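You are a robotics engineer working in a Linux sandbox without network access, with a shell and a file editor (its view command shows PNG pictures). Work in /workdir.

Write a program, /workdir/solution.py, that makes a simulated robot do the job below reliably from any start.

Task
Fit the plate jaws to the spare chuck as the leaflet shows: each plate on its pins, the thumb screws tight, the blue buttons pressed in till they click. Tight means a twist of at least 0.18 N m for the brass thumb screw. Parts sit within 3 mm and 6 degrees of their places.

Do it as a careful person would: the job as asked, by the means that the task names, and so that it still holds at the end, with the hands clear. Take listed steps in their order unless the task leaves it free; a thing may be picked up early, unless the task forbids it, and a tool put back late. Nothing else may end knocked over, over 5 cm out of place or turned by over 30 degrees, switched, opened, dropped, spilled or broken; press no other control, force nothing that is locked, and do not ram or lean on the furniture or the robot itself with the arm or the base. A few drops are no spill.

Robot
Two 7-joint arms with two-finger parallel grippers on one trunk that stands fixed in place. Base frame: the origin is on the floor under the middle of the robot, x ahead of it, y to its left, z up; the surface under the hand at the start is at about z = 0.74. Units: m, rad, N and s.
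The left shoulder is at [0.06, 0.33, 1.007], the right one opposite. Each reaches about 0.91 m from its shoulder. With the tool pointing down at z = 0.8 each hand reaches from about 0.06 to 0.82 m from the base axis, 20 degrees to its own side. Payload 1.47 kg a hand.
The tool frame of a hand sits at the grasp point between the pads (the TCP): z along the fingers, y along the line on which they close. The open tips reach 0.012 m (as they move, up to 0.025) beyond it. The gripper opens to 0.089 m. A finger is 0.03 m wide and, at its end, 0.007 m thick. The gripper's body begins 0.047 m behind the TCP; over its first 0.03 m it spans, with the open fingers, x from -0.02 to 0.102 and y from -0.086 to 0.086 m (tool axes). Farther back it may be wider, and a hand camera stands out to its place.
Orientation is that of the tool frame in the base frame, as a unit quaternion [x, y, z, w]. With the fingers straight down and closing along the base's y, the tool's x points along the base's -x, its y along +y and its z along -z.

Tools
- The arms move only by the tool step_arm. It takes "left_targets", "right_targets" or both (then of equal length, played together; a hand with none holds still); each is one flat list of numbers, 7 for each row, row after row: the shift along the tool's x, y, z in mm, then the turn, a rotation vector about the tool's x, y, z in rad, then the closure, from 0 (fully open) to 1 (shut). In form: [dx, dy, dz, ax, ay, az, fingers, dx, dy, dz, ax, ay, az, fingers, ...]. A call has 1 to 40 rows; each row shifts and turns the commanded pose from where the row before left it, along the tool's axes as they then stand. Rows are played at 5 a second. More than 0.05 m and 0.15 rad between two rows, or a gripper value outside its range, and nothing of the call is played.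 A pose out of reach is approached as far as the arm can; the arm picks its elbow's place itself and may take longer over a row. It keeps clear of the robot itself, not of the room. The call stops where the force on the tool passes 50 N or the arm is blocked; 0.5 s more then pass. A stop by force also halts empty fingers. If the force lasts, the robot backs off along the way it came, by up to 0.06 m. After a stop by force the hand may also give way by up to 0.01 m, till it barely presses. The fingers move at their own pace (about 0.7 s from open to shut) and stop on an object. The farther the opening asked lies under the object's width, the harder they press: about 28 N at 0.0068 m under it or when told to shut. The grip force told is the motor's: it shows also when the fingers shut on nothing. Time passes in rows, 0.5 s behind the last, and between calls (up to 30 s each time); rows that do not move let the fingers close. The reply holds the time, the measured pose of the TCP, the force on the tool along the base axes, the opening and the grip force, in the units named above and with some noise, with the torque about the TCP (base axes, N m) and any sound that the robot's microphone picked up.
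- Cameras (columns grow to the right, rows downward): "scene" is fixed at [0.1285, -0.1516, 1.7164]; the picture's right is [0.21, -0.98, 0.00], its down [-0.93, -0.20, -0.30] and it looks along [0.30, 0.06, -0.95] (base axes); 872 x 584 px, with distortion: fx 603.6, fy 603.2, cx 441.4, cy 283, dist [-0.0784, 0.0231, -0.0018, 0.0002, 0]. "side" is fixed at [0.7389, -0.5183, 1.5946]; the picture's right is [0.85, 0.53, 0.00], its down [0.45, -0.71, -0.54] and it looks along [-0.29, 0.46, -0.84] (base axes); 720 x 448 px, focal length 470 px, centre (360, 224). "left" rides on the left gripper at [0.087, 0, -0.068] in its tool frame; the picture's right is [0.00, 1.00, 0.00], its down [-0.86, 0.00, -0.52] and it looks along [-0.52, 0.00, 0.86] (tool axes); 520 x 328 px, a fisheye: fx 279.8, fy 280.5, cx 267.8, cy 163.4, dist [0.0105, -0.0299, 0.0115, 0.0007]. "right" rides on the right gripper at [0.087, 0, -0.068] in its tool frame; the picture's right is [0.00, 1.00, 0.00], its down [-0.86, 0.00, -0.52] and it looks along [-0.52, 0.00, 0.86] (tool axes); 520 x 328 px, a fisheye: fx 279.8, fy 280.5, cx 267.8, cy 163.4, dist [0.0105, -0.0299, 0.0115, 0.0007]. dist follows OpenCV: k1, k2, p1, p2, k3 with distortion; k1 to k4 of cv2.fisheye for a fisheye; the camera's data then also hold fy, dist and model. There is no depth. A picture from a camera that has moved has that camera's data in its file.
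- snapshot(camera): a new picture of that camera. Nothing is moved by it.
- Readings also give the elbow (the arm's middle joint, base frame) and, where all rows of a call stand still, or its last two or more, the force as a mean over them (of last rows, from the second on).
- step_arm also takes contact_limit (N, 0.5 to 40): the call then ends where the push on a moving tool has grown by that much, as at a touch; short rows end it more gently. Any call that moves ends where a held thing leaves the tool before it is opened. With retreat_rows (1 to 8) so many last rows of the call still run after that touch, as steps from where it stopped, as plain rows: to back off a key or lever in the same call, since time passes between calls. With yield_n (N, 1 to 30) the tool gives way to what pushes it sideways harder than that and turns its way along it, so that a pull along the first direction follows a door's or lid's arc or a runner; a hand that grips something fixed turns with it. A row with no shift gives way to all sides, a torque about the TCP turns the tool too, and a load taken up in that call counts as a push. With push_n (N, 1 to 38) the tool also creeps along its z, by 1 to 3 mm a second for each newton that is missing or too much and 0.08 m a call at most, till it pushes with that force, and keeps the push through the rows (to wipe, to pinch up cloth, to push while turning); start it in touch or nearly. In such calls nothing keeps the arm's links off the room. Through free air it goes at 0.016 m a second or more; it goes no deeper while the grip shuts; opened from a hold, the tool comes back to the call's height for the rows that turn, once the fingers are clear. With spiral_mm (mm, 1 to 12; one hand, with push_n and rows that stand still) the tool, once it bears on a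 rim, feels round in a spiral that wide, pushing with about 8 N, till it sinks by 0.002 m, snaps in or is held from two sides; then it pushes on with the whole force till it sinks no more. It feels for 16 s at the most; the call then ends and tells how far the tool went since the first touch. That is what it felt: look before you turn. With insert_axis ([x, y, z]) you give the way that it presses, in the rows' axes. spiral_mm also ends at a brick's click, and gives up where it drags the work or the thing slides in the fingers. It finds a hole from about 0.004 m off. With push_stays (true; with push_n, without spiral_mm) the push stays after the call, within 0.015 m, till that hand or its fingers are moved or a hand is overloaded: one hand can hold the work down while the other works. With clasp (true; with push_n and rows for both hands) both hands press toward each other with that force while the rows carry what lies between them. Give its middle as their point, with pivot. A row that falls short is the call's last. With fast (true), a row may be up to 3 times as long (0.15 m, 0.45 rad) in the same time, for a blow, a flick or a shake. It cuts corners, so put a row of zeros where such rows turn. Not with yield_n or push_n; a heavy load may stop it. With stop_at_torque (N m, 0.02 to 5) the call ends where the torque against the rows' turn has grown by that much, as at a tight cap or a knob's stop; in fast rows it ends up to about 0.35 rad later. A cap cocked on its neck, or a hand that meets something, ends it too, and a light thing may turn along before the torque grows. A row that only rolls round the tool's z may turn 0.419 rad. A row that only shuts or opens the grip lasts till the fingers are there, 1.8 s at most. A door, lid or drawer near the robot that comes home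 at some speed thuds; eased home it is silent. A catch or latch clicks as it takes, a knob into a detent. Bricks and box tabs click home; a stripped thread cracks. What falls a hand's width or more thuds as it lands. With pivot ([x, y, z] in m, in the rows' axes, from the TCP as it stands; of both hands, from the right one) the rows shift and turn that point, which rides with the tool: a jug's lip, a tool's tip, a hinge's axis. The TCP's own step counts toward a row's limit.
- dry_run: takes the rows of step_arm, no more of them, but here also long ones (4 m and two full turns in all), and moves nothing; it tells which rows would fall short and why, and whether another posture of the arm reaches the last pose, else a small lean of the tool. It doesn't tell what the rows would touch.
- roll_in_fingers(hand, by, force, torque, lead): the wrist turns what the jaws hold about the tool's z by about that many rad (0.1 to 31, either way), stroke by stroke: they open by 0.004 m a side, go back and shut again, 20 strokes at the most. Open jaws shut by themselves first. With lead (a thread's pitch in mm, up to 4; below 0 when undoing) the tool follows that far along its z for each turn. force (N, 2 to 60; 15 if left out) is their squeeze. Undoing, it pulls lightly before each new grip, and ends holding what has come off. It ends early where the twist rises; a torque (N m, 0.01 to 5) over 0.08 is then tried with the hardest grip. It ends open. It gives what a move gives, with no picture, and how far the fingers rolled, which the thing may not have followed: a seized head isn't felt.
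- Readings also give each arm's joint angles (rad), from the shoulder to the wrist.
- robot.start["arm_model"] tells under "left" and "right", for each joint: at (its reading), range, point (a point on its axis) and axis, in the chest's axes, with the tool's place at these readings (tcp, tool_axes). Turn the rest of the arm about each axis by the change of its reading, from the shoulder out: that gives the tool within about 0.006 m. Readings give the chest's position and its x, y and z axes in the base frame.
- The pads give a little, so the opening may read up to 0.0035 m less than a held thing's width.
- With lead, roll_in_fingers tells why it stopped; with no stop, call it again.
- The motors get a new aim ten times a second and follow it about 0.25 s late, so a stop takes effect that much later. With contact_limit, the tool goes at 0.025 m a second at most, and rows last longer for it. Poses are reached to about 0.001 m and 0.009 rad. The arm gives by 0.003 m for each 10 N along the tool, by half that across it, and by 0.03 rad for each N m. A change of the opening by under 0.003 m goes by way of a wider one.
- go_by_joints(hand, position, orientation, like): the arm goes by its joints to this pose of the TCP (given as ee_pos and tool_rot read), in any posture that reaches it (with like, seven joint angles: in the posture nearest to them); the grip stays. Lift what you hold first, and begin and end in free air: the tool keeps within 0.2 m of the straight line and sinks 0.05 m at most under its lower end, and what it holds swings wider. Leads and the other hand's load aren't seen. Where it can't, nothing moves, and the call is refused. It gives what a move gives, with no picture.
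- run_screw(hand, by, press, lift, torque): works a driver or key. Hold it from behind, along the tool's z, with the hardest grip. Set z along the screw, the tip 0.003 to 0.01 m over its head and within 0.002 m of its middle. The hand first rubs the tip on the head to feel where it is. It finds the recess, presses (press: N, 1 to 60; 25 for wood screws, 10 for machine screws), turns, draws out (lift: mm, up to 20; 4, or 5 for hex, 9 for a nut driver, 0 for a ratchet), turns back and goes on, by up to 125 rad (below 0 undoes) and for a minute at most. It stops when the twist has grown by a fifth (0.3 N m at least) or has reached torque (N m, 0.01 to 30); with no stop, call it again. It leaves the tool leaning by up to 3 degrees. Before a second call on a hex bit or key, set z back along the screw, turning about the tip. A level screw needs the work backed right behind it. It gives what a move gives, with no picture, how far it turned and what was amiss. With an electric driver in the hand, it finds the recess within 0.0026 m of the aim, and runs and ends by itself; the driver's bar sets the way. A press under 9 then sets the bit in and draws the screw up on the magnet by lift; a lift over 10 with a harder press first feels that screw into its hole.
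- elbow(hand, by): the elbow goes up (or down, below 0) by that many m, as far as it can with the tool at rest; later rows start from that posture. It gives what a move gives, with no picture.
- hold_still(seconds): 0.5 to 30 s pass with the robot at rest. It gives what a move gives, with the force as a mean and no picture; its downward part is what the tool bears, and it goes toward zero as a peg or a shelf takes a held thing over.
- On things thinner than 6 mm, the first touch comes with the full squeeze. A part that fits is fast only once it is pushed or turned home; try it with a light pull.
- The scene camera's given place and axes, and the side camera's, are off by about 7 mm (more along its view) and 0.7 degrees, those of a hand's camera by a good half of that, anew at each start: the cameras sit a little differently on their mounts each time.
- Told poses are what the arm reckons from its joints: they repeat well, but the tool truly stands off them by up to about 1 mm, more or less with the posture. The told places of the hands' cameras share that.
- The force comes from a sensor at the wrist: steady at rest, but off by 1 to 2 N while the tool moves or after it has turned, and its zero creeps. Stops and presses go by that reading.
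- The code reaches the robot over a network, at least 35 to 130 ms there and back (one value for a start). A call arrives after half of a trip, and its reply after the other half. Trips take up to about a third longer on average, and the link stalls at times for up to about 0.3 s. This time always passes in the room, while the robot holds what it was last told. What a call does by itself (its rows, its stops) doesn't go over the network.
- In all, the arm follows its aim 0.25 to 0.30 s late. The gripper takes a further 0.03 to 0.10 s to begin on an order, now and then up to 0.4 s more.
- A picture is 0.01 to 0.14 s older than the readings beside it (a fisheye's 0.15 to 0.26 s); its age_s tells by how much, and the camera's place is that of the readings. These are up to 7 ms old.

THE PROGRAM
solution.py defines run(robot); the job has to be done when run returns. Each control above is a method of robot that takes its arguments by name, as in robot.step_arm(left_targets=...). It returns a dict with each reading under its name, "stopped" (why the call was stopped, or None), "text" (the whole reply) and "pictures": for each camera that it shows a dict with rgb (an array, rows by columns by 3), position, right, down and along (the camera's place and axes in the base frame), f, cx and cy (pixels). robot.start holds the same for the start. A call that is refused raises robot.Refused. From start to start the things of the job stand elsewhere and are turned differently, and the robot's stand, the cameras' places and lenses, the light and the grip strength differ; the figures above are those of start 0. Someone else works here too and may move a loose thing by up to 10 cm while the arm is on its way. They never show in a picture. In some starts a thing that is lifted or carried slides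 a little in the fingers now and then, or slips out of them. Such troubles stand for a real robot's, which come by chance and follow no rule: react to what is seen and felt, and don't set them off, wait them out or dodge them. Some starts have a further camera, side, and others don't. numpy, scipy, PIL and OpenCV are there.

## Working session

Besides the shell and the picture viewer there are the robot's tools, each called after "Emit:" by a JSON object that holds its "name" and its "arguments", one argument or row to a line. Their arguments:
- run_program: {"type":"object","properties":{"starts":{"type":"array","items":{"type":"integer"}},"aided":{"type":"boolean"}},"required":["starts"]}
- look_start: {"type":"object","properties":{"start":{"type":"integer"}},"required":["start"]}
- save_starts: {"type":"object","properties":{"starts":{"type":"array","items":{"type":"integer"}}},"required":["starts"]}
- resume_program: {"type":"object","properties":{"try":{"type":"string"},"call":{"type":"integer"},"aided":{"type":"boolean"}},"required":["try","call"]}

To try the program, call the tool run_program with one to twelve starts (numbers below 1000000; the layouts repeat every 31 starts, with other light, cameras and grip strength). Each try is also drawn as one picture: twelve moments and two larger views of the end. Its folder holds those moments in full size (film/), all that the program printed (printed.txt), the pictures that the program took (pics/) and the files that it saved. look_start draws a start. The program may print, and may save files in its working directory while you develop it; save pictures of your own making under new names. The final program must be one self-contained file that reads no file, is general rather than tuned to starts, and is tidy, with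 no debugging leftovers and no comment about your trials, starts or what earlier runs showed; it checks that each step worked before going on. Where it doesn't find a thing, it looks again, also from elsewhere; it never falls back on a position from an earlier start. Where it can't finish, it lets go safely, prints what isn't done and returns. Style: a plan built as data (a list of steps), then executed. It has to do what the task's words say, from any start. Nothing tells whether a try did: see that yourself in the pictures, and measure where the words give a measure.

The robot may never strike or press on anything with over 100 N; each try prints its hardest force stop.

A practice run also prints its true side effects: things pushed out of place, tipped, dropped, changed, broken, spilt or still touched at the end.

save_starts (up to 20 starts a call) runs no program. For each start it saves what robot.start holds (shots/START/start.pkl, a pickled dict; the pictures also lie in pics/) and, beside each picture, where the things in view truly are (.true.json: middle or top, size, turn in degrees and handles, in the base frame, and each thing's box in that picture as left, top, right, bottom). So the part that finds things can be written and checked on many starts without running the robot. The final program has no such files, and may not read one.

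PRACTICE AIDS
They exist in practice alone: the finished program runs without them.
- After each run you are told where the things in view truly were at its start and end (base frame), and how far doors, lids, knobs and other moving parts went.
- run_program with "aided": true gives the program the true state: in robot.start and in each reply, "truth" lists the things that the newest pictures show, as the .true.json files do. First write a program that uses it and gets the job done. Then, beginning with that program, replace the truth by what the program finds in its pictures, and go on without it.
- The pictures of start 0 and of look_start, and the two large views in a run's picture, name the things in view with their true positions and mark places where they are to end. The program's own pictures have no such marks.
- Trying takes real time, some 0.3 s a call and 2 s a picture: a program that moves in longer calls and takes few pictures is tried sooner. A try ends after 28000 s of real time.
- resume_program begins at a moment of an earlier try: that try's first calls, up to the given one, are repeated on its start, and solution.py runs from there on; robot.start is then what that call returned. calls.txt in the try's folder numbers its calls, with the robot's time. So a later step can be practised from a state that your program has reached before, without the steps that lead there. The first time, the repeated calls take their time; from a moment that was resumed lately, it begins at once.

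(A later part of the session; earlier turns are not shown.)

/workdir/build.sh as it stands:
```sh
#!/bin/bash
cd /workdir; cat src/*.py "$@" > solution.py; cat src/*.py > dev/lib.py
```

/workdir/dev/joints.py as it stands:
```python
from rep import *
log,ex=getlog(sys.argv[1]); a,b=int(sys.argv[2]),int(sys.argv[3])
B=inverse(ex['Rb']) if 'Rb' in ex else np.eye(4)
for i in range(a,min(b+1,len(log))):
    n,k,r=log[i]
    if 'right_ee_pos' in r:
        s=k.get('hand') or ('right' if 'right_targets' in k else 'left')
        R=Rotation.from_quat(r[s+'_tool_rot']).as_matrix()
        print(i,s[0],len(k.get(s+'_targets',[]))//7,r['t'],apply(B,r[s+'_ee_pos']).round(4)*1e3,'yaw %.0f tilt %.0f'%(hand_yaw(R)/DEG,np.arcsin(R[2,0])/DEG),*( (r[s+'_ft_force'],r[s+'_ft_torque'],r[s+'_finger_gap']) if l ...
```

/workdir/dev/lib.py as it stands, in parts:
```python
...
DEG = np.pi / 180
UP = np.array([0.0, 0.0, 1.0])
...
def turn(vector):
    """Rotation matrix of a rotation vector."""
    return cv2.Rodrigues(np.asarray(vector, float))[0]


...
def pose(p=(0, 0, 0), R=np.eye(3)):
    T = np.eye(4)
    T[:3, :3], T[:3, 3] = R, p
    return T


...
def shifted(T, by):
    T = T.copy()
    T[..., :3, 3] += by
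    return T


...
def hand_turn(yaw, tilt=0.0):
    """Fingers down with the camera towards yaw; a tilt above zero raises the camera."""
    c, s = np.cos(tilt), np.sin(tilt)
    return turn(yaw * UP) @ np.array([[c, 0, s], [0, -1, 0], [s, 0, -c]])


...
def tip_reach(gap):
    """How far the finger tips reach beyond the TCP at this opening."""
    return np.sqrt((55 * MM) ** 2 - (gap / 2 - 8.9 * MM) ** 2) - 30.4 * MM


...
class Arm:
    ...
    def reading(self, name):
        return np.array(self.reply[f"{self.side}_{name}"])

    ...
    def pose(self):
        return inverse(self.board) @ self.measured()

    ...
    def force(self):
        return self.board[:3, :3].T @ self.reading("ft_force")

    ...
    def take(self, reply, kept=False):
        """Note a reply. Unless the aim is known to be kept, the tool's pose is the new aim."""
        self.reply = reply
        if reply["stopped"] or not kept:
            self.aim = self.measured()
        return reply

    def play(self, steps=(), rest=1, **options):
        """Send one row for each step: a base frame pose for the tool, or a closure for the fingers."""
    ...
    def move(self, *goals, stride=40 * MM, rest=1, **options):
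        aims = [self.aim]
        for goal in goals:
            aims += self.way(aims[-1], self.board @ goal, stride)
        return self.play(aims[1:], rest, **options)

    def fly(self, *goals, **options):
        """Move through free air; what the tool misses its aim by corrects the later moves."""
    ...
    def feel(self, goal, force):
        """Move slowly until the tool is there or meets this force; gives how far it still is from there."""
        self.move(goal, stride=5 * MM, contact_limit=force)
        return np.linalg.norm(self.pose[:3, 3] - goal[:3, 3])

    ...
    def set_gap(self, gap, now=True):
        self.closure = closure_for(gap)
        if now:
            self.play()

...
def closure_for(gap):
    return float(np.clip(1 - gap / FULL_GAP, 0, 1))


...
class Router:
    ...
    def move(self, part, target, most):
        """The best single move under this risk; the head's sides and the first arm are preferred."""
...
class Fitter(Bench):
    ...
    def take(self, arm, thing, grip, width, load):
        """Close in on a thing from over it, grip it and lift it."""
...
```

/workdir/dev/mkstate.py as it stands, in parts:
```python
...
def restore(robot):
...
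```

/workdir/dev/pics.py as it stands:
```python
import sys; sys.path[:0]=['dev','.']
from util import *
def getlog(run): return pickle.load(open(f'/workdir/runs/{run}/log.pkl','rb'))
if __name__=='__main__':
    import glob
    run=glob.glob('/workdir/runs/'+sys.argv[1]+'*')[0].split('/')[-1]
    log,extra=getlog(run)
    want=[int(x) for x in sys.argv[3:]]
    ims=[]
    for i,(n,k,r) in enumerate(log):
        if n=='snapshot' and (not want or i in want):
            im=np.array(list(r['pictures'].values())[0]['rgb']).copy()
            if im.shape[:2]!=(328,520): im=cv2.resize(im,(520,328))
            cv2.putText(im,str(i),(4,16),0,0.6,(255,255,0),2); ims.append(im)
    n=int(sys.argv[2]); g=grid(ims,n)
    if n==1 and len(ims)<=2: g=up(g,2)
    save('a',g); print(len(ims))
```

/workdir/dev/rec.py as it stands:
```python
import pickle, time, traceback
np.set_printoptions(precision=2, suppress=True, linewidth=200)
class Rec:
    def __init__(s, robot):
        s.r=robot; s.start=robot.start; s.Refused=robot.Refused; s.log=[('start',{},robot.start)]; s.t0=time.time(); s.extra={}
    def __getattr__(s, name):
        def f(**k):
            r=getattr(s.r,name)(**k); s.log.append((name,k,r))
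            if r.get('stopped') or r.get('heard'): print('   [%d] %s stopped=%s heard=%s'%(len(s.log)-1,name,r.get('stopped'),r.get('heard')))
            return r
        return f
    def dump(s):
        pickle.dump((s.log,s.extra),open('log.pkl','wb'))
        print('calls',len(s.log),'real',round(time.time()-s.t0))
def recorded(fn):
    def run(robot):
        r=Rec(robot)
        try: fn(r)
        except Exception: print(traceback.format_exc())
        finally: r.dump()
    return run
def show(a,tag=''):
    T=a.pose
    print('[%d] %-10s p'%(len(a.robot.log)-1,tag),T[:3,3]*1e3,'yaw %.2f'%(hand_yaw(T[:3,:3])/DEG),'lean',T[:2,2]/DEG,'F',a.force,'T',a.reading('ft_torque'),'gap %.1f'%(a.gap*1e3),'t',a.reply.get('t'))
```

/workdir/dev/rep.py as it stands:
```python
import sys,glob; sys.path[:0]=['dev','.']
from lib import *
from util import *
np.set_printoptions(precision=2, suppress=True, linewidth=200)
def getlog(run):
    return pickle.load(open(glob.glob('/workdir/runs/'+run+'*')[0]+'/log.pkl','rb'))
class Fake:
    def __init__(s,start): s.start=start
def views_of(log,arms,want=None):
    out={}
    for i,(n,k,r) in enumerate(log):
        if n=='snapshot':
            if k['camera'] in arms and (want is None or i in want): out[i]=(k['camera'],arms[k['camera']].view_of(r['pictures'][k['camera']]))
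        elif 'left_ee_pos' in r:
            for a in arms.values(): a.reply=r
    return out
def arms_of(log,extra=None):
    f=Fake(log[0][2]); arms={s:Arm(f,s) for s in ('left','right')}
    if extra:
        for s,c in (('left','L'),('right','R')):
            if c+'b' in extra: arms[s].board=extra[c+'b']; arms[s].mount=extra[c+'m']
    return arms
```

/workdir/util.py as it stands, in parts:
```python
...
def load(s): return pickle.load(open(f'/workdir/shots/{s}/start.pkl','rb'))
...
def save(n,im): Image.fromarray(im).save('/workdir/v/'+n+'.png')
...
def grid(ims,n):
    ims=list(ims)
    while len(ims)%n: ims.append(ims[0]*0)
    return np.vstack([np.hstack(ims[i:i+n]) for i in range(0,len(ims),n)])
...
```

View /workdir/runs/026_start11/film.png

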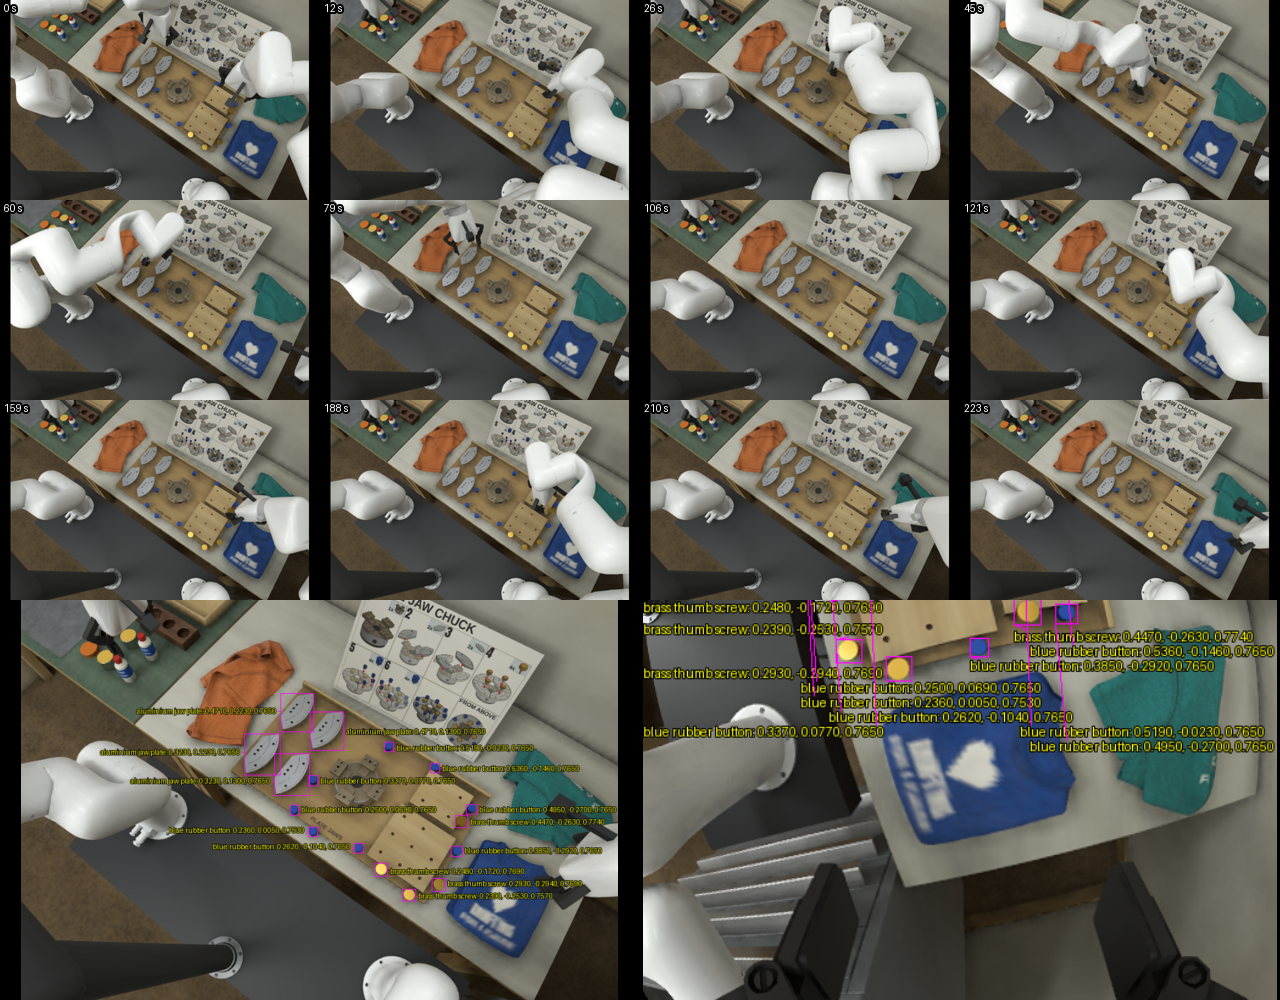

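```bash
cd /workdir && python dev/joints.py 026_start11 41 72; python dev/joints.py 026_start11 86 94; echo; python dev/joints.py 026_start0 19 93;  python dev/pics.py 026_start11 3 22 24 26 28 30 32
```

```text
42 l 10 78.6 [ 27.4 187.9 214. ] yaw -120 tilt 30 [ 0.18 -0.13 -0.03  2.26  0.51  1.26 -2.17] [0.07 0.33 1.3 ]  
44 l 16 82.5 [-15.8 180.9 214.8] yaw -45 tilt 30 [ 0.03 -0.79  0.4   2.85  0.8   0.69 -0.94] [-0.11  0.32  1.25]  
46 l 18 86.8 [-14.6 128.8 214.6] yaw 45 tilt 30 [-0.6  -1.14  1.23  2.41  0.61  1.14  0.99] [-0.12  0.14  1.15]  
48 l 24 106.2 [-85.1 515.  290. ] yaw -90 tilt 0 [-0.07 -0.71 -0.41  2.41 -0.26  1.4  -1.9 ] [-0.1   0.34  1.26]  
49 r 12 109.3 [  20.1 -251.4  194.4] yaw 90 tilt 25 [ 1.34 -1.18 -1.2   2.5  -0.7   1.18 -0.9 ] [ 0.05 -0.6   1.14]  
51 r 8 111.5 [ -70.6 -190.9  157.6] yaw 90 tilt 10 [ 1.32 -1.05 -0.96  2.78 -0.74  1.13 -0.59] [ 0.04 -0.57  1.18]  
53 r 10 114.2 [ 110.1 -190.7  157.2] yaw 90 tilt 10 [ 1.88 -0.78 -1.5   2.21 -0.74  1.05 -0.8 ] [ 0.17 -0.51  1.22]  
55 r 10 116.9 [ 20.3 -39.1 204.8] yaw 90 tilt 25 [ 1.93 -0.83 -1.28  2.4  -0.62  0.81 -0.53] [ 0.18 -0.5   1.22]  
57 r 18 121.4 [  84.1 -109.3  196.1] yaw -0 tilt 20 [ 1.4  -0.27 -0.85  2.41 -0.61  0.69  0.97] [ 0.09 -0.38  1.3 ]  
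59 r 9 123.9 [ -65.4 -110.   196.8] yaw 0 tilt 20 [ 1.31 -0.71 -0.48  2.74 -0.73  0.95  1.3 ] [ 0.04 -0.49  1.26]  
61 r 18 128.2 [100.2 -30.4 185. ] yaw -90 tilt 10 [ 1.21  0.31 -0.63  1.83  0.04  1.16  2.15] [ 0.14 -0.22  1.27]  
63 r 10 130.9 [-70.1 -30.6 185.9] yaw -90 tilt 10 [ 1.39 -0.15 -0.47  2.29 -0.19  1.14  2.59] [ 0.08 -0.33  1.3 ]  
65 r 10 133.6 [  20.1 -198.9  195.5] yaw -90 tilt 25 [ 1.21 -0.18 -0.64  2.29 -0.48  1.29  2.37] [ 0.09 -0.35  1.3 ]  
67 r 30 158.8 [  20.7 -251.2  193.5] yaw 75 tilt 24 [ 1.34 -1.33 -1.17  2.57 -0.91  1.21 -0.53] [ 0.04 -0.61  1.1 ]  27 (right hand): the arm was blocked (forearm on something o 
68 r 1 159.6 [  20.6 -251.1  193.4] yaw 75 tilt 24 [ 1.34 -1.33 -1.17  2.57 -0.91  1.21 -0.53] [ 0.04 -0.61  1.1 ]  
69 r 1 160.4 [  20.6 -251.1  193.4] yaw 75 tilt 24 [ 1.34 -1.33 -1.17  2.57 -0.91  1.21 -0.53] [ 0.04 -0.61  1.1 ]  
70 r 5 162.0 [  20.  -250.8  243.6] yaw 75 tilt 24 [ 1.37 -1.31 -1.04  2.48 -0.79  1.3  -0.52] [ 0.05 -0.61  1.11]  
71 r 7 164.1 [  19.6 -251.7  194.7] yaw 90 tilt 25 [ 1.43 -1.37 -1.2   2.48 -0.86  1.32 -0.78] [ 0.07 -0.62  1.08]  
87 r 10 188.2 [  20.2 -199.1  195.4] yaw -90 tilt 25 [ 1.63 -0.28 -1.01  2.28 -0.59  1.36  2.47] [ 0.11 -0.38  1.3 ]  
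89 r 30 193.8 [ -34.8 -344.8  244.3] yaw 2 tilt 12 [ 1.18 -1.44 -0.78  2.63 -0.97  1.66  0.76] [-0.01 -0.61  1.08]  17 (right hand): the arm was blocked (forearm on something o 
90 r 1 194.7 [ -34.9 -344.7  244.4] yaw 2 tilt 13 [ 1.18 -1.44 -0.78  2.63 -0.97  1.66  0.76] [-0.01 -0.61  1.08]  
91 r 1 195.4 [ -34.9 -344.8  244.4] yaw 2 tilt 13 [ 1.18 -1.44 -0.78  2.63 -0.97  1.66  0.76] [-0.01 -0.61  1.08]  
92 r 5 197.0 [ -35.3 -343.9  294.7] yaw 2 tilt 13 [ 1.23 -1.37 -0.68  2.5  -0.86  1.72  0.74] [-0.   -0.6   1.11]  
93 r 17 199.1 [ -22.1 -320.4  269.4] yaw 25 tilt 15 [ 1.31 -1.5  -0.76  2.57 -0.96  1.68  0.43] [ 0.02 -0.62  1.07]  7 (right hand): the arm was blocked (forearm on something ou 
94 r 1 199.9 [ -22.  -320.3  269.4] yaw 25 tilt 15 [ 1.31 -1.5  -0.76  2.57 -0.96  1.68  0.43] [ 0.02 -0.62  1.07]  

20 r 30 40.0 [-184.7 -385.6  290.3] yaw 90 tilt 0 [ 0.91 -1.32 -0.79  2.32 -0.82  1.9  -1.25] [-0.08 -0.57  1.12]  
21 l 16 44.6 [ 11.6 220.1 206.1] yaw -90 tilt 25 [-0.16  0.    0.48  2.17  0.53  0.89 -1.57] [0.11 0.31 1.3 ]  
23 l 12 47.8 [  1.  -30.1 177.7] yaw -90 tilt 20 [ 0.31  0.5   0.55  1.69 -0.01  0.76 -0.79] [0.22 0.25 1.24]  
25 l 18 52.1 [ 12.    1.6 206.6] yaw 0 tilt 15 [ 0.77  0.41  0.09  1.62 -0.28  0.96  1.  ] [0.17 0.21 1.26]  
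27 l 18 56.5 [ -1.8 -21.7 180.3] yaw 90 tilt -0 [ 0.89  0.59 -0.09  1.35  0.06  1.2   2.37] [0.19 0.17 1.22]  
29 l 7 58.6 [ -1.7 -27.5 139.7] yaw 90 tilt 10 [ 0.95  0.78 -0.12  1.14 -0.03  1.35  2.45] [0.21 0.14 1.18]  
31 l 10 61.3 [  9.2 155.7 206.1] yaw 90 tilt 20 [ 0.89  0.37 -0.22  1.62 -0.19  1.38  2.3 ] [0.17 0.22 1.26]  
33 l 30 81.5 [-184.1  615.2  289.5] yaw -90 tilt 0 [ 0.88 -1.3  -0.79  2.33 -0.8   1.87 -1.26] [-0.08  0.56  1.12]  
34 r 11 84.3 [ -89.2 -295.1   81.4] yaw 90 tilt -20 [ 1.41 -0.95 -1.4   2.59 -1.32  1.41 -0.69] [ 0.07 -0.57  1.18]  
36 r 11 87.2 [ -88.7 -295.    31.9] yaw 90 tilt -20 [ 1.51 -0.96 -1.59  2.6  -1.46  1.33 -0.61] [ 0.1  -0.57  1.17]  
37 r 1 88.3 [ -88.7 -294.9   32. ] yaw 90 tilt -20 [ 1.51 -0.96 -1.59  2.6  -1.46  1.33 -0.61] [ 0.1  -0.57  1.17]  
38 r 6 90.1 [ -88.7 -294.7   52.7] yaw 90 tilt -20 [ 1.47 -0.95 -1.51  2.6  -1.4   1.35 -0.65] [ 0.09 -0.57  1.18]  
39 r 37 98.2 [  88.5 -217.5   94.4] yaw -90 tilt 45 [ 2.77 -0.65 -2.34  1.85 -1.16  1.48  2.51] [ 0.27 -0.37  1.22]  
40 r 7 100.2 [  88.4 -218.1   65.6] yaw -90 tilt 45 [ 2.76 -0.74 -2.33  1.84 -1.22  1.49  2.56] [ 0.28 -0.38  1.2 ]  
41 r 1 101.2 [  88.5 -218.2   65.6] yaw -90 tilt 45 [ 2.76 -0.73 -2.33  1.84 -1.22  1.49  2.56] [ 0.28 -0.38  1.2 ]  
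42 r 5 102.8 [  88.3 -218.2  116.3] yaw -90 tilt 45 [ 2.71 -0.64 -2.26  1.84 -1.16  1.53  2.48] [ 0.26 -0.38  1.22]  
43 r 36 110.7 [  89.6 -223.6  166.2] yaw 90 tilt 12 [ 1.87 -1.17 -1.49  1.87 -0.99  1.4  -0.98] [ 0.19 -0.57  1.13]  
45 r 18 115.0 [  97.  -232.4  166.8] yaw 0 tilt 12 [ 1.78 -0.82 -1.59  2.08 -1.02  1.05  0.64] [ 0.16 -0.53  1.21]  
47 r 18 119.3 [  88.7 -240.1  167. ] yaw -90 tilt 12 [ 2.12 -0.52 -1.91  1.92 -0.75  1.2   2.08] [ 0.19 -0.44  1.25]  
49 r 18 128.2 [-164.1  -87.1   80.7] yaw 4 tilt -6 [ 1.66 -0.83 -1.29  2.71 -0.89  1.06  1.04] [ 0.13 -0.53  1.22]  
51 r 12 131.3 [-164.   -87.3   30.9] yaw 4 tilt -6 [ 1.81 -0.74 -1.54  2.73 -1.01  0.88  1.09] [ 0.16 -0.51  1.22]  
52 r 1 132.3 [-164.1  -87.3   30.9] yaw 4 tilt -6 [ 1.81 -0.74 -1.54  2.73 -1.01  0.88  1.09] [ 0.16 -0.51  1.22]  
53 r 6 134.2 [-164.6  -87.3   51.7] yaw 4 tilt -6 [ 1.74 -0.78 -1.43  2.72 -0.96  0.95  1.07] [ 0.14 -0.52  1.22]  
54 r 18 138.5 [ -74.  -253.7   85.8] yaw 90 tilt -0 [ 1.4  -1.24 -1.41  2.53 -1.25  1.39 -0.79] [ 0.06 -0.61  1.11]  
55 r 7 140.5 [ -73.4 -253.6   57. ] yaw 90 tilt -0 [ 1.42 -1.25 -1.5   2.54 -1.33  1.35 -0.77] [ 0.07 -0.61  1.1 ]  
56 r 1 141.5 [ -73.4 -253.6   57.1] yaw 90 tilt -0 [ 1.42 -1.25 -1.5   2.54 -1.33  1.35 -0.77] [ 0.07 -0.61  1.1 ]  
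57 r 5 143.1 [ -73.5 -253.7  107.3] yaw 90 tilt -0 [ 1.39 -1.23 -1.35  2.51 -1.19  1.43 -0.8 ] [ 0.06 -0.61  1.12]  
58 r 7 146.0 [ -72.9 -241.3  167.7] yaw 90 tilt 12 [ 1.34 -1.33 -1.22  2.43 -0.98  1.48 -0.89] [ 0.04 -0.61  1.09]  
60 r 18 150.3 [ -64.3 -249.2  167.6] yaw 0 tilt 12 [ 1.11 -1.01 -1.11  2.61 -1.03  1.13  0.67] [-0.   -0.56  1.18]  
62 r 18 154.6 [ -72.6 -256.6  167.3] yaw -90 tilt 12 [ 1.03 -0.54 -0.95  2.5  -0.72  1.13  2.09] [ 0.03 -0.46  1.27]  
64 r 18 162.1 [-160.6  -10.4   77.3] yaw 2 tilt -3 [ 1.9  -0.48 -1.32  2.64 -0.65  0.79  1.09] [ 0.15 -0.43  1.27]  
66 r 11 165.0 [-160.7   -9.    28.2] yaw 2 tilt -3 [ 2.24 -0.37 -1.71  2.66 -0.67  0.58  1.09] [ 0.17 -0.39  1.28]  
67 r 1 166.0 [-160.7   -9.1   28.2] yaw 2 tilt -3 [ 2.24 -0.37 -1.71  2.66 -0.67  0.58  1.09] [ 0.17 -0.39  1.28]  
68 r 6 167.8 [-160.    -8.5   48.1] yaw 3 tilt -3 [ 2.08 -0.39 -1.52  2.66 -0.64  0.65  1.07] [ 0.16 -0.4   1.28]  
69 r 12 170.9 [-108.6 -160.5   82.8] yaw 0 tilt -0 [ 1.4  -0.69 -1.29  2.69 -0.9   0.91  0.83] [ 0.08 -0.51  1.24]  
70 r 7 172.9 [-108.2 -160.5   53.7] yaw 0 tilt -0 [ 1.5  -0.63 -1.44  2.7  -0.96  0.81  0.86] [ 0.1  -0.5   1.25]  
71 r 1 173.9 [-108.2 -160.7   53.6] yaw 0 tilt -0 [ 1.49 -0.64 -1.45  2.7  -0.96  0.8   0.85] [ 0.1  -0.5   1.25]  
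72 r 5 175.5 [-108.  -160.9  103.3] yaw 0 tilt -0 [ 1.35 -0.75 -1.22  2.67 -0.86  0.99  0.81] [ 0.07 -0.52  1.23]  
73 r 18 180.3 [-109.1 -152.4  167.1] yaw 90 tilt 12 [ 1.4  -1.24 -1.15  2.59 -0.91  1.33 -0.69] [ 0.06 -0.6   1.12]  
75 r 18 184.7 [-101.7 -161.1  167.1] yaw 0 tilt 12 [ 1.12 -0.9  -0.9   2.73 -0.89  1.03  0.85] [ 0.01 -0.54  1.22]  
77 r 18 189.0 [-109.7 -169.3  167.3] yaw -90 tilt 12 [ 0.95 -0.5  -0.64  2.59 -0.55  1.11  2.24] [ 0.02 -0.43  1.28]  
79 r 38 201.3 [  95.  -249.7  122.7] yaw 99 tilt 41 [ 1.83 -1.3  -1.7   1.72 -0.58  1.3  -1.53] [ 0.18 -0.59  1.08]  36 (right hand): the arm was blocked (forearm on something o 
80 r 1 202.1 [  95.  -249.8  122.8] yaw 99 tilt 41 [ 1.83 -1.3  -1.7   1.72 -0.59  1.3  -1.53] [ 0.18 -0.59  1.08]  
81 r 1 203.1 [  95.  -249.8  122.8] yaw 99 tilt 41 [ 1.83 -1.3  -1.7   1.72 -0.59  1.3  -1.53] [ 0.18 -0.59  1.08]  
82 r 5 204.7 [  94.3 -249.7  173.1] yaw 99 tilt 41 [ 1.82 -1.24 -1.62  1.69 -0.53  1.37 -1.5 ] [ 0.18 -0.59  1.1 ]  
83 r 36 215.1 [  48.2 -290.8   91.3] yaw -90 tilt 30 [ 2.37 -0.41 -2.27  2.13 -1.    1.07  2.29] [ 0.19 -0.4   1.26]  
85 r 11 218.0 [  47.1 -290.7   41.8] yaw -90 tilt 30 [ 2.44 -0.53 -2.35  2.13 -1.12  1.04  2.4 ] [ 0.22 -0.42  1.24]  
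86 r 1 219.0 [  47.  -290.6   41.8] yaw -90 tilt 30 [ 2.44 -0.53 -2.35  2.13 -1.12  1.04  2.4 ] [ 0.22 -0.42  1.24]  
87 r 6 220.8 [  46.8 -291.2   62.5] yaw -90 tilt 30 [ 2.4  -0.48 -2.31  2.14 -1.07  1.05  2.36] [ 0.21 -0.41  1.25]  
88 r 22 225.9 [ -86.9 -213.2   95.3] yaw 0 tilt -35 [ 2.25 -0.43 -2.18  2.12 -0.28  1.41  0.27] [ 0.19 -0.42  1.26]  
89 r 7 227.9 [ -86.2 -213.4   66.6] yaw 0 tilt -35 [ 2.27 -0.51 -2.21  2.13 -0.34  1.35  0.3 ] [ 0.2  -0.43  1.25]  
90 r 1 229.1 [ -85.9 -213.4   67. ] yaw 0 tilt -35 [ 2.27 -0.51 -2.21  2.12 -0.34  1.36  0.3 ] [ 0.2  -0.43  1.25]  
91 r 5 230.7 [ -85.9 -214.1  117.9] yaw 0 tilt -35 [ 2.22 -0.39 -2.15  2.09 -0.24  1.46  0.24] [ 0.18 -0.41  1.27]  
92 r 27 237.4 [  93.2 -250.7  114.7] yaw 99 tilt 55 [ 1.86 -1.29 -1.83  1.64 -0.3   1.31 -1.73] [ 0.19 -0.59  1.08]  26 (right hand): the arm was blocked (forearm on something o 
93 r 1 238.2 [  93.2 -250.7  114.8] yaw 99 tilt 55 [ 1.86 -1.29 -1.83  1.64 -0.3   1.31 -1.73] [ 0.19 -0.59  1.08]  
6
```

View /workdir/v/a.png

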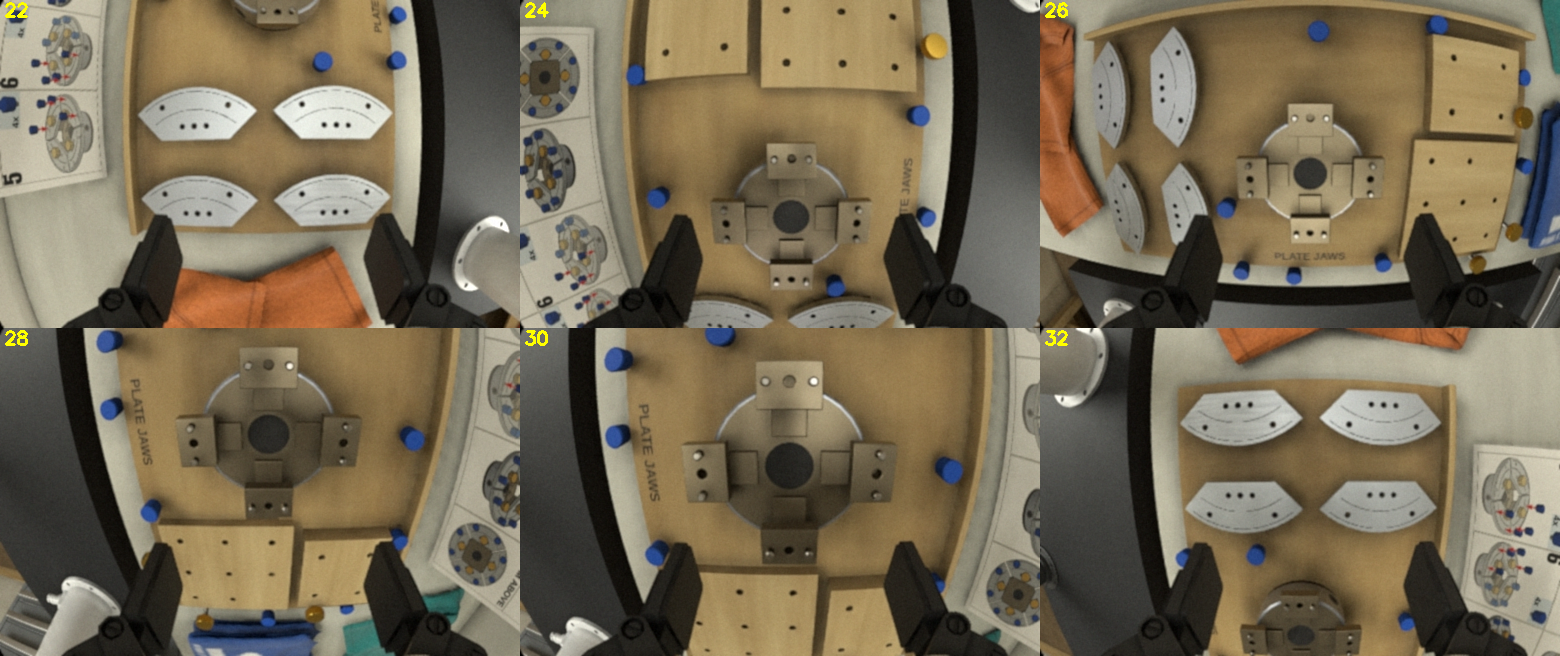

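```bash
cd /workdir && python - <<'E'
from util import *
import glob
ims=[]
for s in (0,11,14,2):
    d=load(s); im=d['pictures']['scene']['rgb']; ims.append(np.array(im)); print(s,np.round(d['pictures']['scene']['position'],3), np.round(d['pictures']['scene']['along'],2))
save('a',grid(ims,2))
E
```

```text
0 [ 0.128 -0.152  1.716] [ 0.3   0.06 -0.95]
11 [ 0.046 -0.156  1.695] [ 0.28  0.2  -0.94]
14 [0.364 0.128 1.715] [ 0.16 -0.22 -0.96]
2 [0.089 0.036 1.694] [ 0.29 -0.15 -0.95]
```

View /workdir/v/a.png

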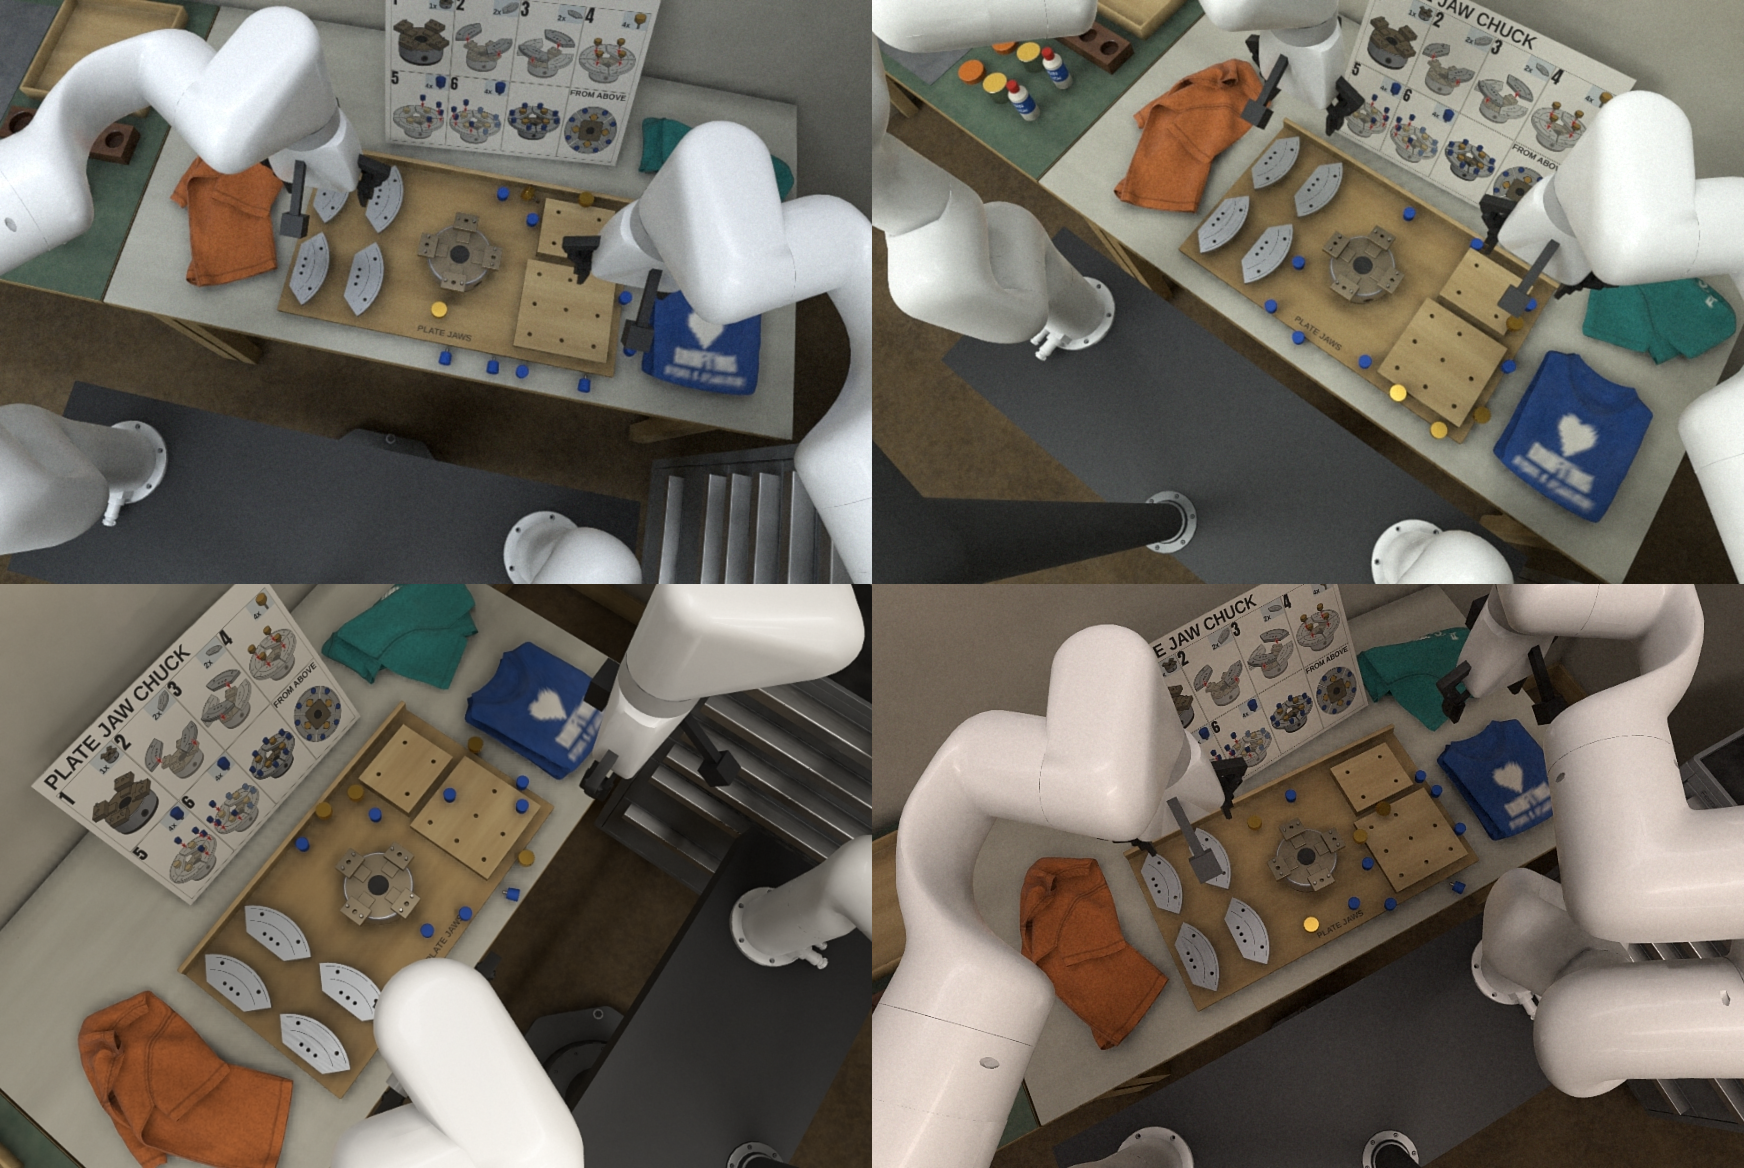

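View /workdir/runs/026_start0/film.png

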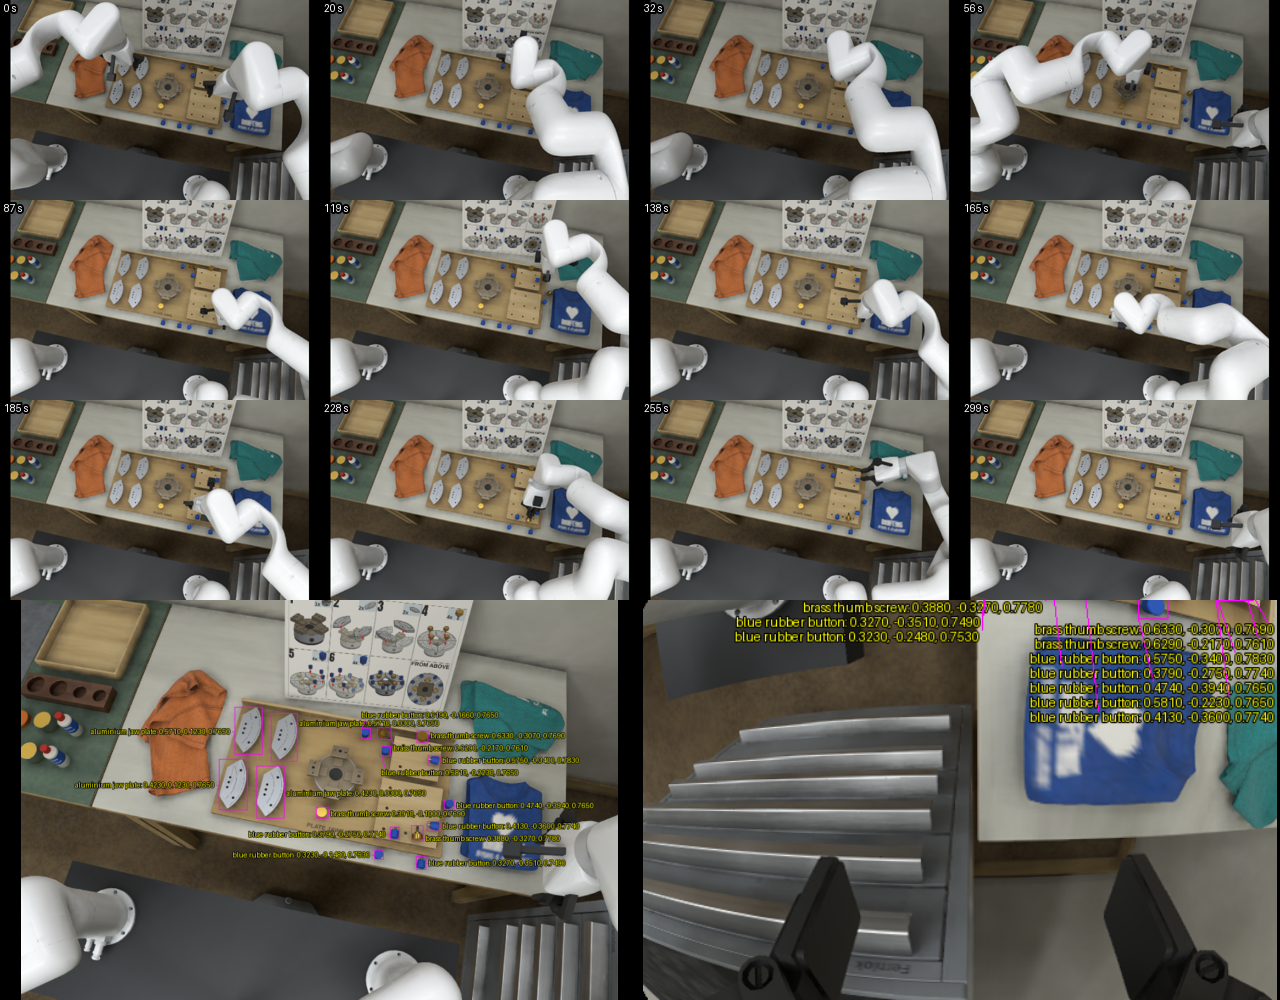

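```bash
cd /workdir && cat dev/mkstate.py; cut -c1-200 dev/state.py; grep -n "" runs/026_start5/calls.txt | sed -n 140,152p; python dev/joints.py 026_start5 183 198 f;  python dev/joints.py 026_start5 204 214 f
```

```text
# usage: mkstate.py RUN  -> dev/state.py with the calibration of that run
import sys,base64,pickle
from rep import *
log,ex=getlog(sys.argv[1]); arms=arms_of(log,ex)
st={s:dict(board=a.board.tolist(),mount=a.mount.tolist(),told_mount=a.told_mount.tolist()) for s,a in arms.items()}
open('/workdir/dev/state.py','w').write('STATE=%r\n'%st+'''
def restore(robot):
    out=[]
    for s in ('left','right'):
        if 'pictures' not in robot.start or s not in robot.start['pictures']:
            robot.start.setdefault('pictures',{})[s]=robot.r.snapshot(camera=s)['pictures'][s]
        a=Arm(robot,s)
        for k,v in STATE[s].items(): setattr(a,k,np.array(v))
        out.append(a)
    return out
''')
STATE={'left': {'board': [[0.9999712532299705, -0.007164253820736235, 0.002483179589685849, 0.43417063630652003], [0.007163537480015448, 0.9999742973558268, 0.0002972515647535579, 0.035078418954288926

def restore(robot):
    out=[]
    for s in ('left','right'):
        if 'pictures' not in robot.start or s not in robot.start['pictures']:
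            robot.start.setdefault('pictures',{})[s]=robot.r.snapshot(camera=s)['pictures'][s]
        a=Arm(robot,s)
        for k,v in STATE[s].items(): setattr(a,k,np.array(v))
        out.append(a)
    return out
140:140 304.2 s step_arm
141:141 304.9 s step_arm
142:142 305.7 s step_arm
143:143 306.5 s step_arm
144:144 307.3 s step_arm
145:145 308.3 s step_arm
146:146 309.9 s step_arm
147:147 310.9 s step_arm
148:148 318.1 s step_arm
149:149 318.2 s snapshot
150:150 322.4 s step_arm
151:151 322.5 s snapshot
152:152 326.7 s step_arm
184 r 12 472.1 [ -0.5  54.4 112.2] yaw 176 tilt 0 [-0.1, -0.3, 0.1] [0.04, -0.01, 0.01] 0.0356  
185 r 15 475.9 [  1.3  55.2 112.7] yaw -111 tilt -0 [3.4, 1.8, 1.1] [-0.13, -0.11, 0.3] 0.0261  
186 r 1 476.7 [  1.3  55.1 112.6] yaw -112 tilt -0 [1.7, 1.7, 2.2] [-0.2, -0.07, 0.28] 0.0261  
187 r 1 477.4 [  1.3  55.  112.6] yaw -113 tilt -0 [2.2, 1.7, 2.3] [-0.16, -0.08, 0.32] 0.0261  
188 r 1 478.2 [  1.3  54.9 112.6] yaw -114 tilt -0 [3.4, 1.1, 1.9] [-0.18, -0.13, 0.3] 0.0261  
189 r 1 479.0 [  1.2  54.8 112.6] yaw -115 tilt -0 [2.9, 0.9, 2.2] [-0.15, -0.16, 0.31] 0.0261  
190 r 1 479.8 [  1.   54.5 112.4] yaw -116 tilt -0 [2.9, 0.8, 2.1] [-0.17, -0.21, 0.29] 0.0261  
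191 r 1 480.6 [  1.   54.5 112.4] yaw -116 tilt -0 [2.8, 0.7, 2.1] [-0.18, -0.17, 0.27] 0.0261  
192 r 1 482.4 [  0.9  54.4 112.3] yaw -116 tilt -0 [-0.9, 0.9, 0.8] [-0.2, -0.1, 0.12] 0.0347  
193 r 5 484.0 [  0.4  54.7 162.3] yaw -122 tilt -1 [-0.4, 0.9, 0.7] [-0.2, -0.03, 0.1] 0.0347  
194 r 2 485.0 [  1.4  54.6 162.3] yaw -116 tilt -0 [-0.7, 0.5, 0.6] [-0.14, -0.07, 0.12] 0.0347  
195 r 33 492.2 [  1.5  63.1 167.2] yaw 90 tilt 12 [-0.8, 1.1, 1.5] [-0.32, -0.08, 0.13] 0.0888  
197 r 18 496.5 [  9.2  54.9 166.8] yaw 0 tilt 12 [-1.8, 1.6, 1.4] [-0.37, -0.15, 0.16] 0.0888  
204 r 11 515.2 [ -0.3  53.7 112.6] yaw 176 tilt 0 [0.2, 0.2, 0.0] [-0.03, 0.03, 0.0] 0.0356  
205 r 15 519.0 [  0.8  54.3 112.4] yaw -111 tilt -0 [2.8, 2.3, 1.5] [-0.24, -0.22, 0.32] 0.0257  
206 r 1 519.7 [  0.8  54.2 112.4] yaw -112 tilt -0 [2.5, 1.9, 2.4] [-0.17, -0.09, 0.35] 0.0261  
207 r 1 520.5 [  0.8  54.  112.4] yaw -113 tilt -0 [2.0, 2.0, 2.4] [-0.15, -0.09, 0.26] 0.0261  
208 r 1 521.3 [  0.7  54.  112.4] yaw -114 tilt -0 [3.5, 1.1, 2.1] [-0.19, -0.1, 0.32] 0.0261  
209 r 1 522.1 [  0.6  53.9 112.3] yaw -115 tilt -0 [3.7, 1.5, 1.9] [-0.2, -0.08, 0.29] 0.0261  
210 r 1 522.8 [  0.6  53.8 112.2] yaw -117 tilt -0 [2.6, 1.0, 2.0] [-0.19, -0.15, 0.29] 0.0261  
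211 r 1 523.7 [  0.6  53.8 112.2] yaw -117 tilt -0 [3.7, 1.4, 1.5] [-0.16, 0.01, 0.22] 0.0261  
212 r 1 525.0 [ -0.2  53.5 111.6] yaw -117 tilt -0 [-0.6, 0.9, 0.8] [-0.2, -0.05, 0.11] 0.0347  
213 r 5 526.6 [ -1.1  53.5 161.8] yaw -122 tilt -0 [-0.5, 0.9, 0.6] [-0.19, -0.05, 0.09] 0.0347  
214 r 2 527.6 [  0.2  53.5 161.1] yaw -117 tilt -0 [-0.4, 0.9, 1.0] [-0.2, -0.02, 0.11] 0.0347  
```

```bash
cd /workdir && python dev/mkstate.py 026_start5 && cat > dev/x1.py <<'E'
@recorded
def run(robot):
    L,a=restore(robot)
    a.closure=closure_for(0.035)
    def yaw(tag):
        r=robot.snapshot(camera='right'); T=r.get('truth')
        T=T['things'] if isinstance(T,dict) else T
        s=[t for t in T if 'screw' in t['name'] and t['centre'][2]>0.81]; p=[t for t in T if 'plate' in t['name'] and t['centre'][2]>0.81 and t['centre'][1]>-0.08]
        print(tag,'screw',[(t['yaw'],t['centre']) for t in s],'plate',[(t['yaw'],t['centre']) for t in p])
    def tz(): return a.reading('ft_torque')[2]
    place=np.array([0,0.0542,0.1118]); R0=hand_turn(-20*DEG)
    S=pose(place,R0)
    def hover(): a.set_gap(0.035); a.fly(shifted(S,0.04*UP))
    def down(): a.fly(S,stride=0.012)
    def bias():
        b=[]
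        for _ in range(4): a.play(); b.append(tz())
        return np.mean(b)
    hover(); yaw('start'); down()
    # loosen 0.8 rad
    a.set_gap(0); a.play([a.aim@pose(R=turn(-k*0.2*UP)) for k in range(1,5)]); hover(); yaw('loosened'); down()
    b=bias(); print('bias',b); a.set_gap(0); tw=[]
    for k in range(24):
        a.play([a.aim@pose(R=turn(0.05*UP))],rest=0); tw.append(tz()-b)
    print('slow',np.array(tw)); hover(); yaw('after slow'); down()
    a.set_gap(0); a.play([a.aim@pose(R=turn(k*0.41*UP)) for k in range(1,5)],rest=0); print('fast end',tz()-b); hover(); yaw('after fast'); down()
    r=robot.roll_in_fingers(hand='right',by=0.8,force=60,torque=0.35,lead=1); a.take(r); print(r['text'][:1200].split('left_ee_pos')[0], [l for l in r['text'].split('\n') if 'left_' not in l and 'right_' not in l]); hover(); yaw('after roll')
    # press on top
    a.set_gap(0); top=0.0988
    for push in (20,35):
        T=pose([0,0.0542,top+tip_reach(0)+0.004],R0); a.fly(T,stride=0.012); b=bias(); print('bias',b)
        a.feel(shifted(T,-0.008*UP),4); show(a,'touch')
        a.play(rest=6,push_n=push); show(a,'pushed'); tw=[]
        for k in range(8):
            a.play([a.aim@pose(R=turn(0.06*UP))],rest=0,push_n=push); tw.append((tz()-b,a.force[2]))
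        print('top',push,np.array(tw).T); show(a)
        a.move(shifted(T,0.03*UP)); a.take(a.reply); a.fly(shifted(T,0.04*UP)); yaw('after top')
E
./build.sh dev/rec.py dev/state.py dev/x1.py
```

```text
(no output)
```

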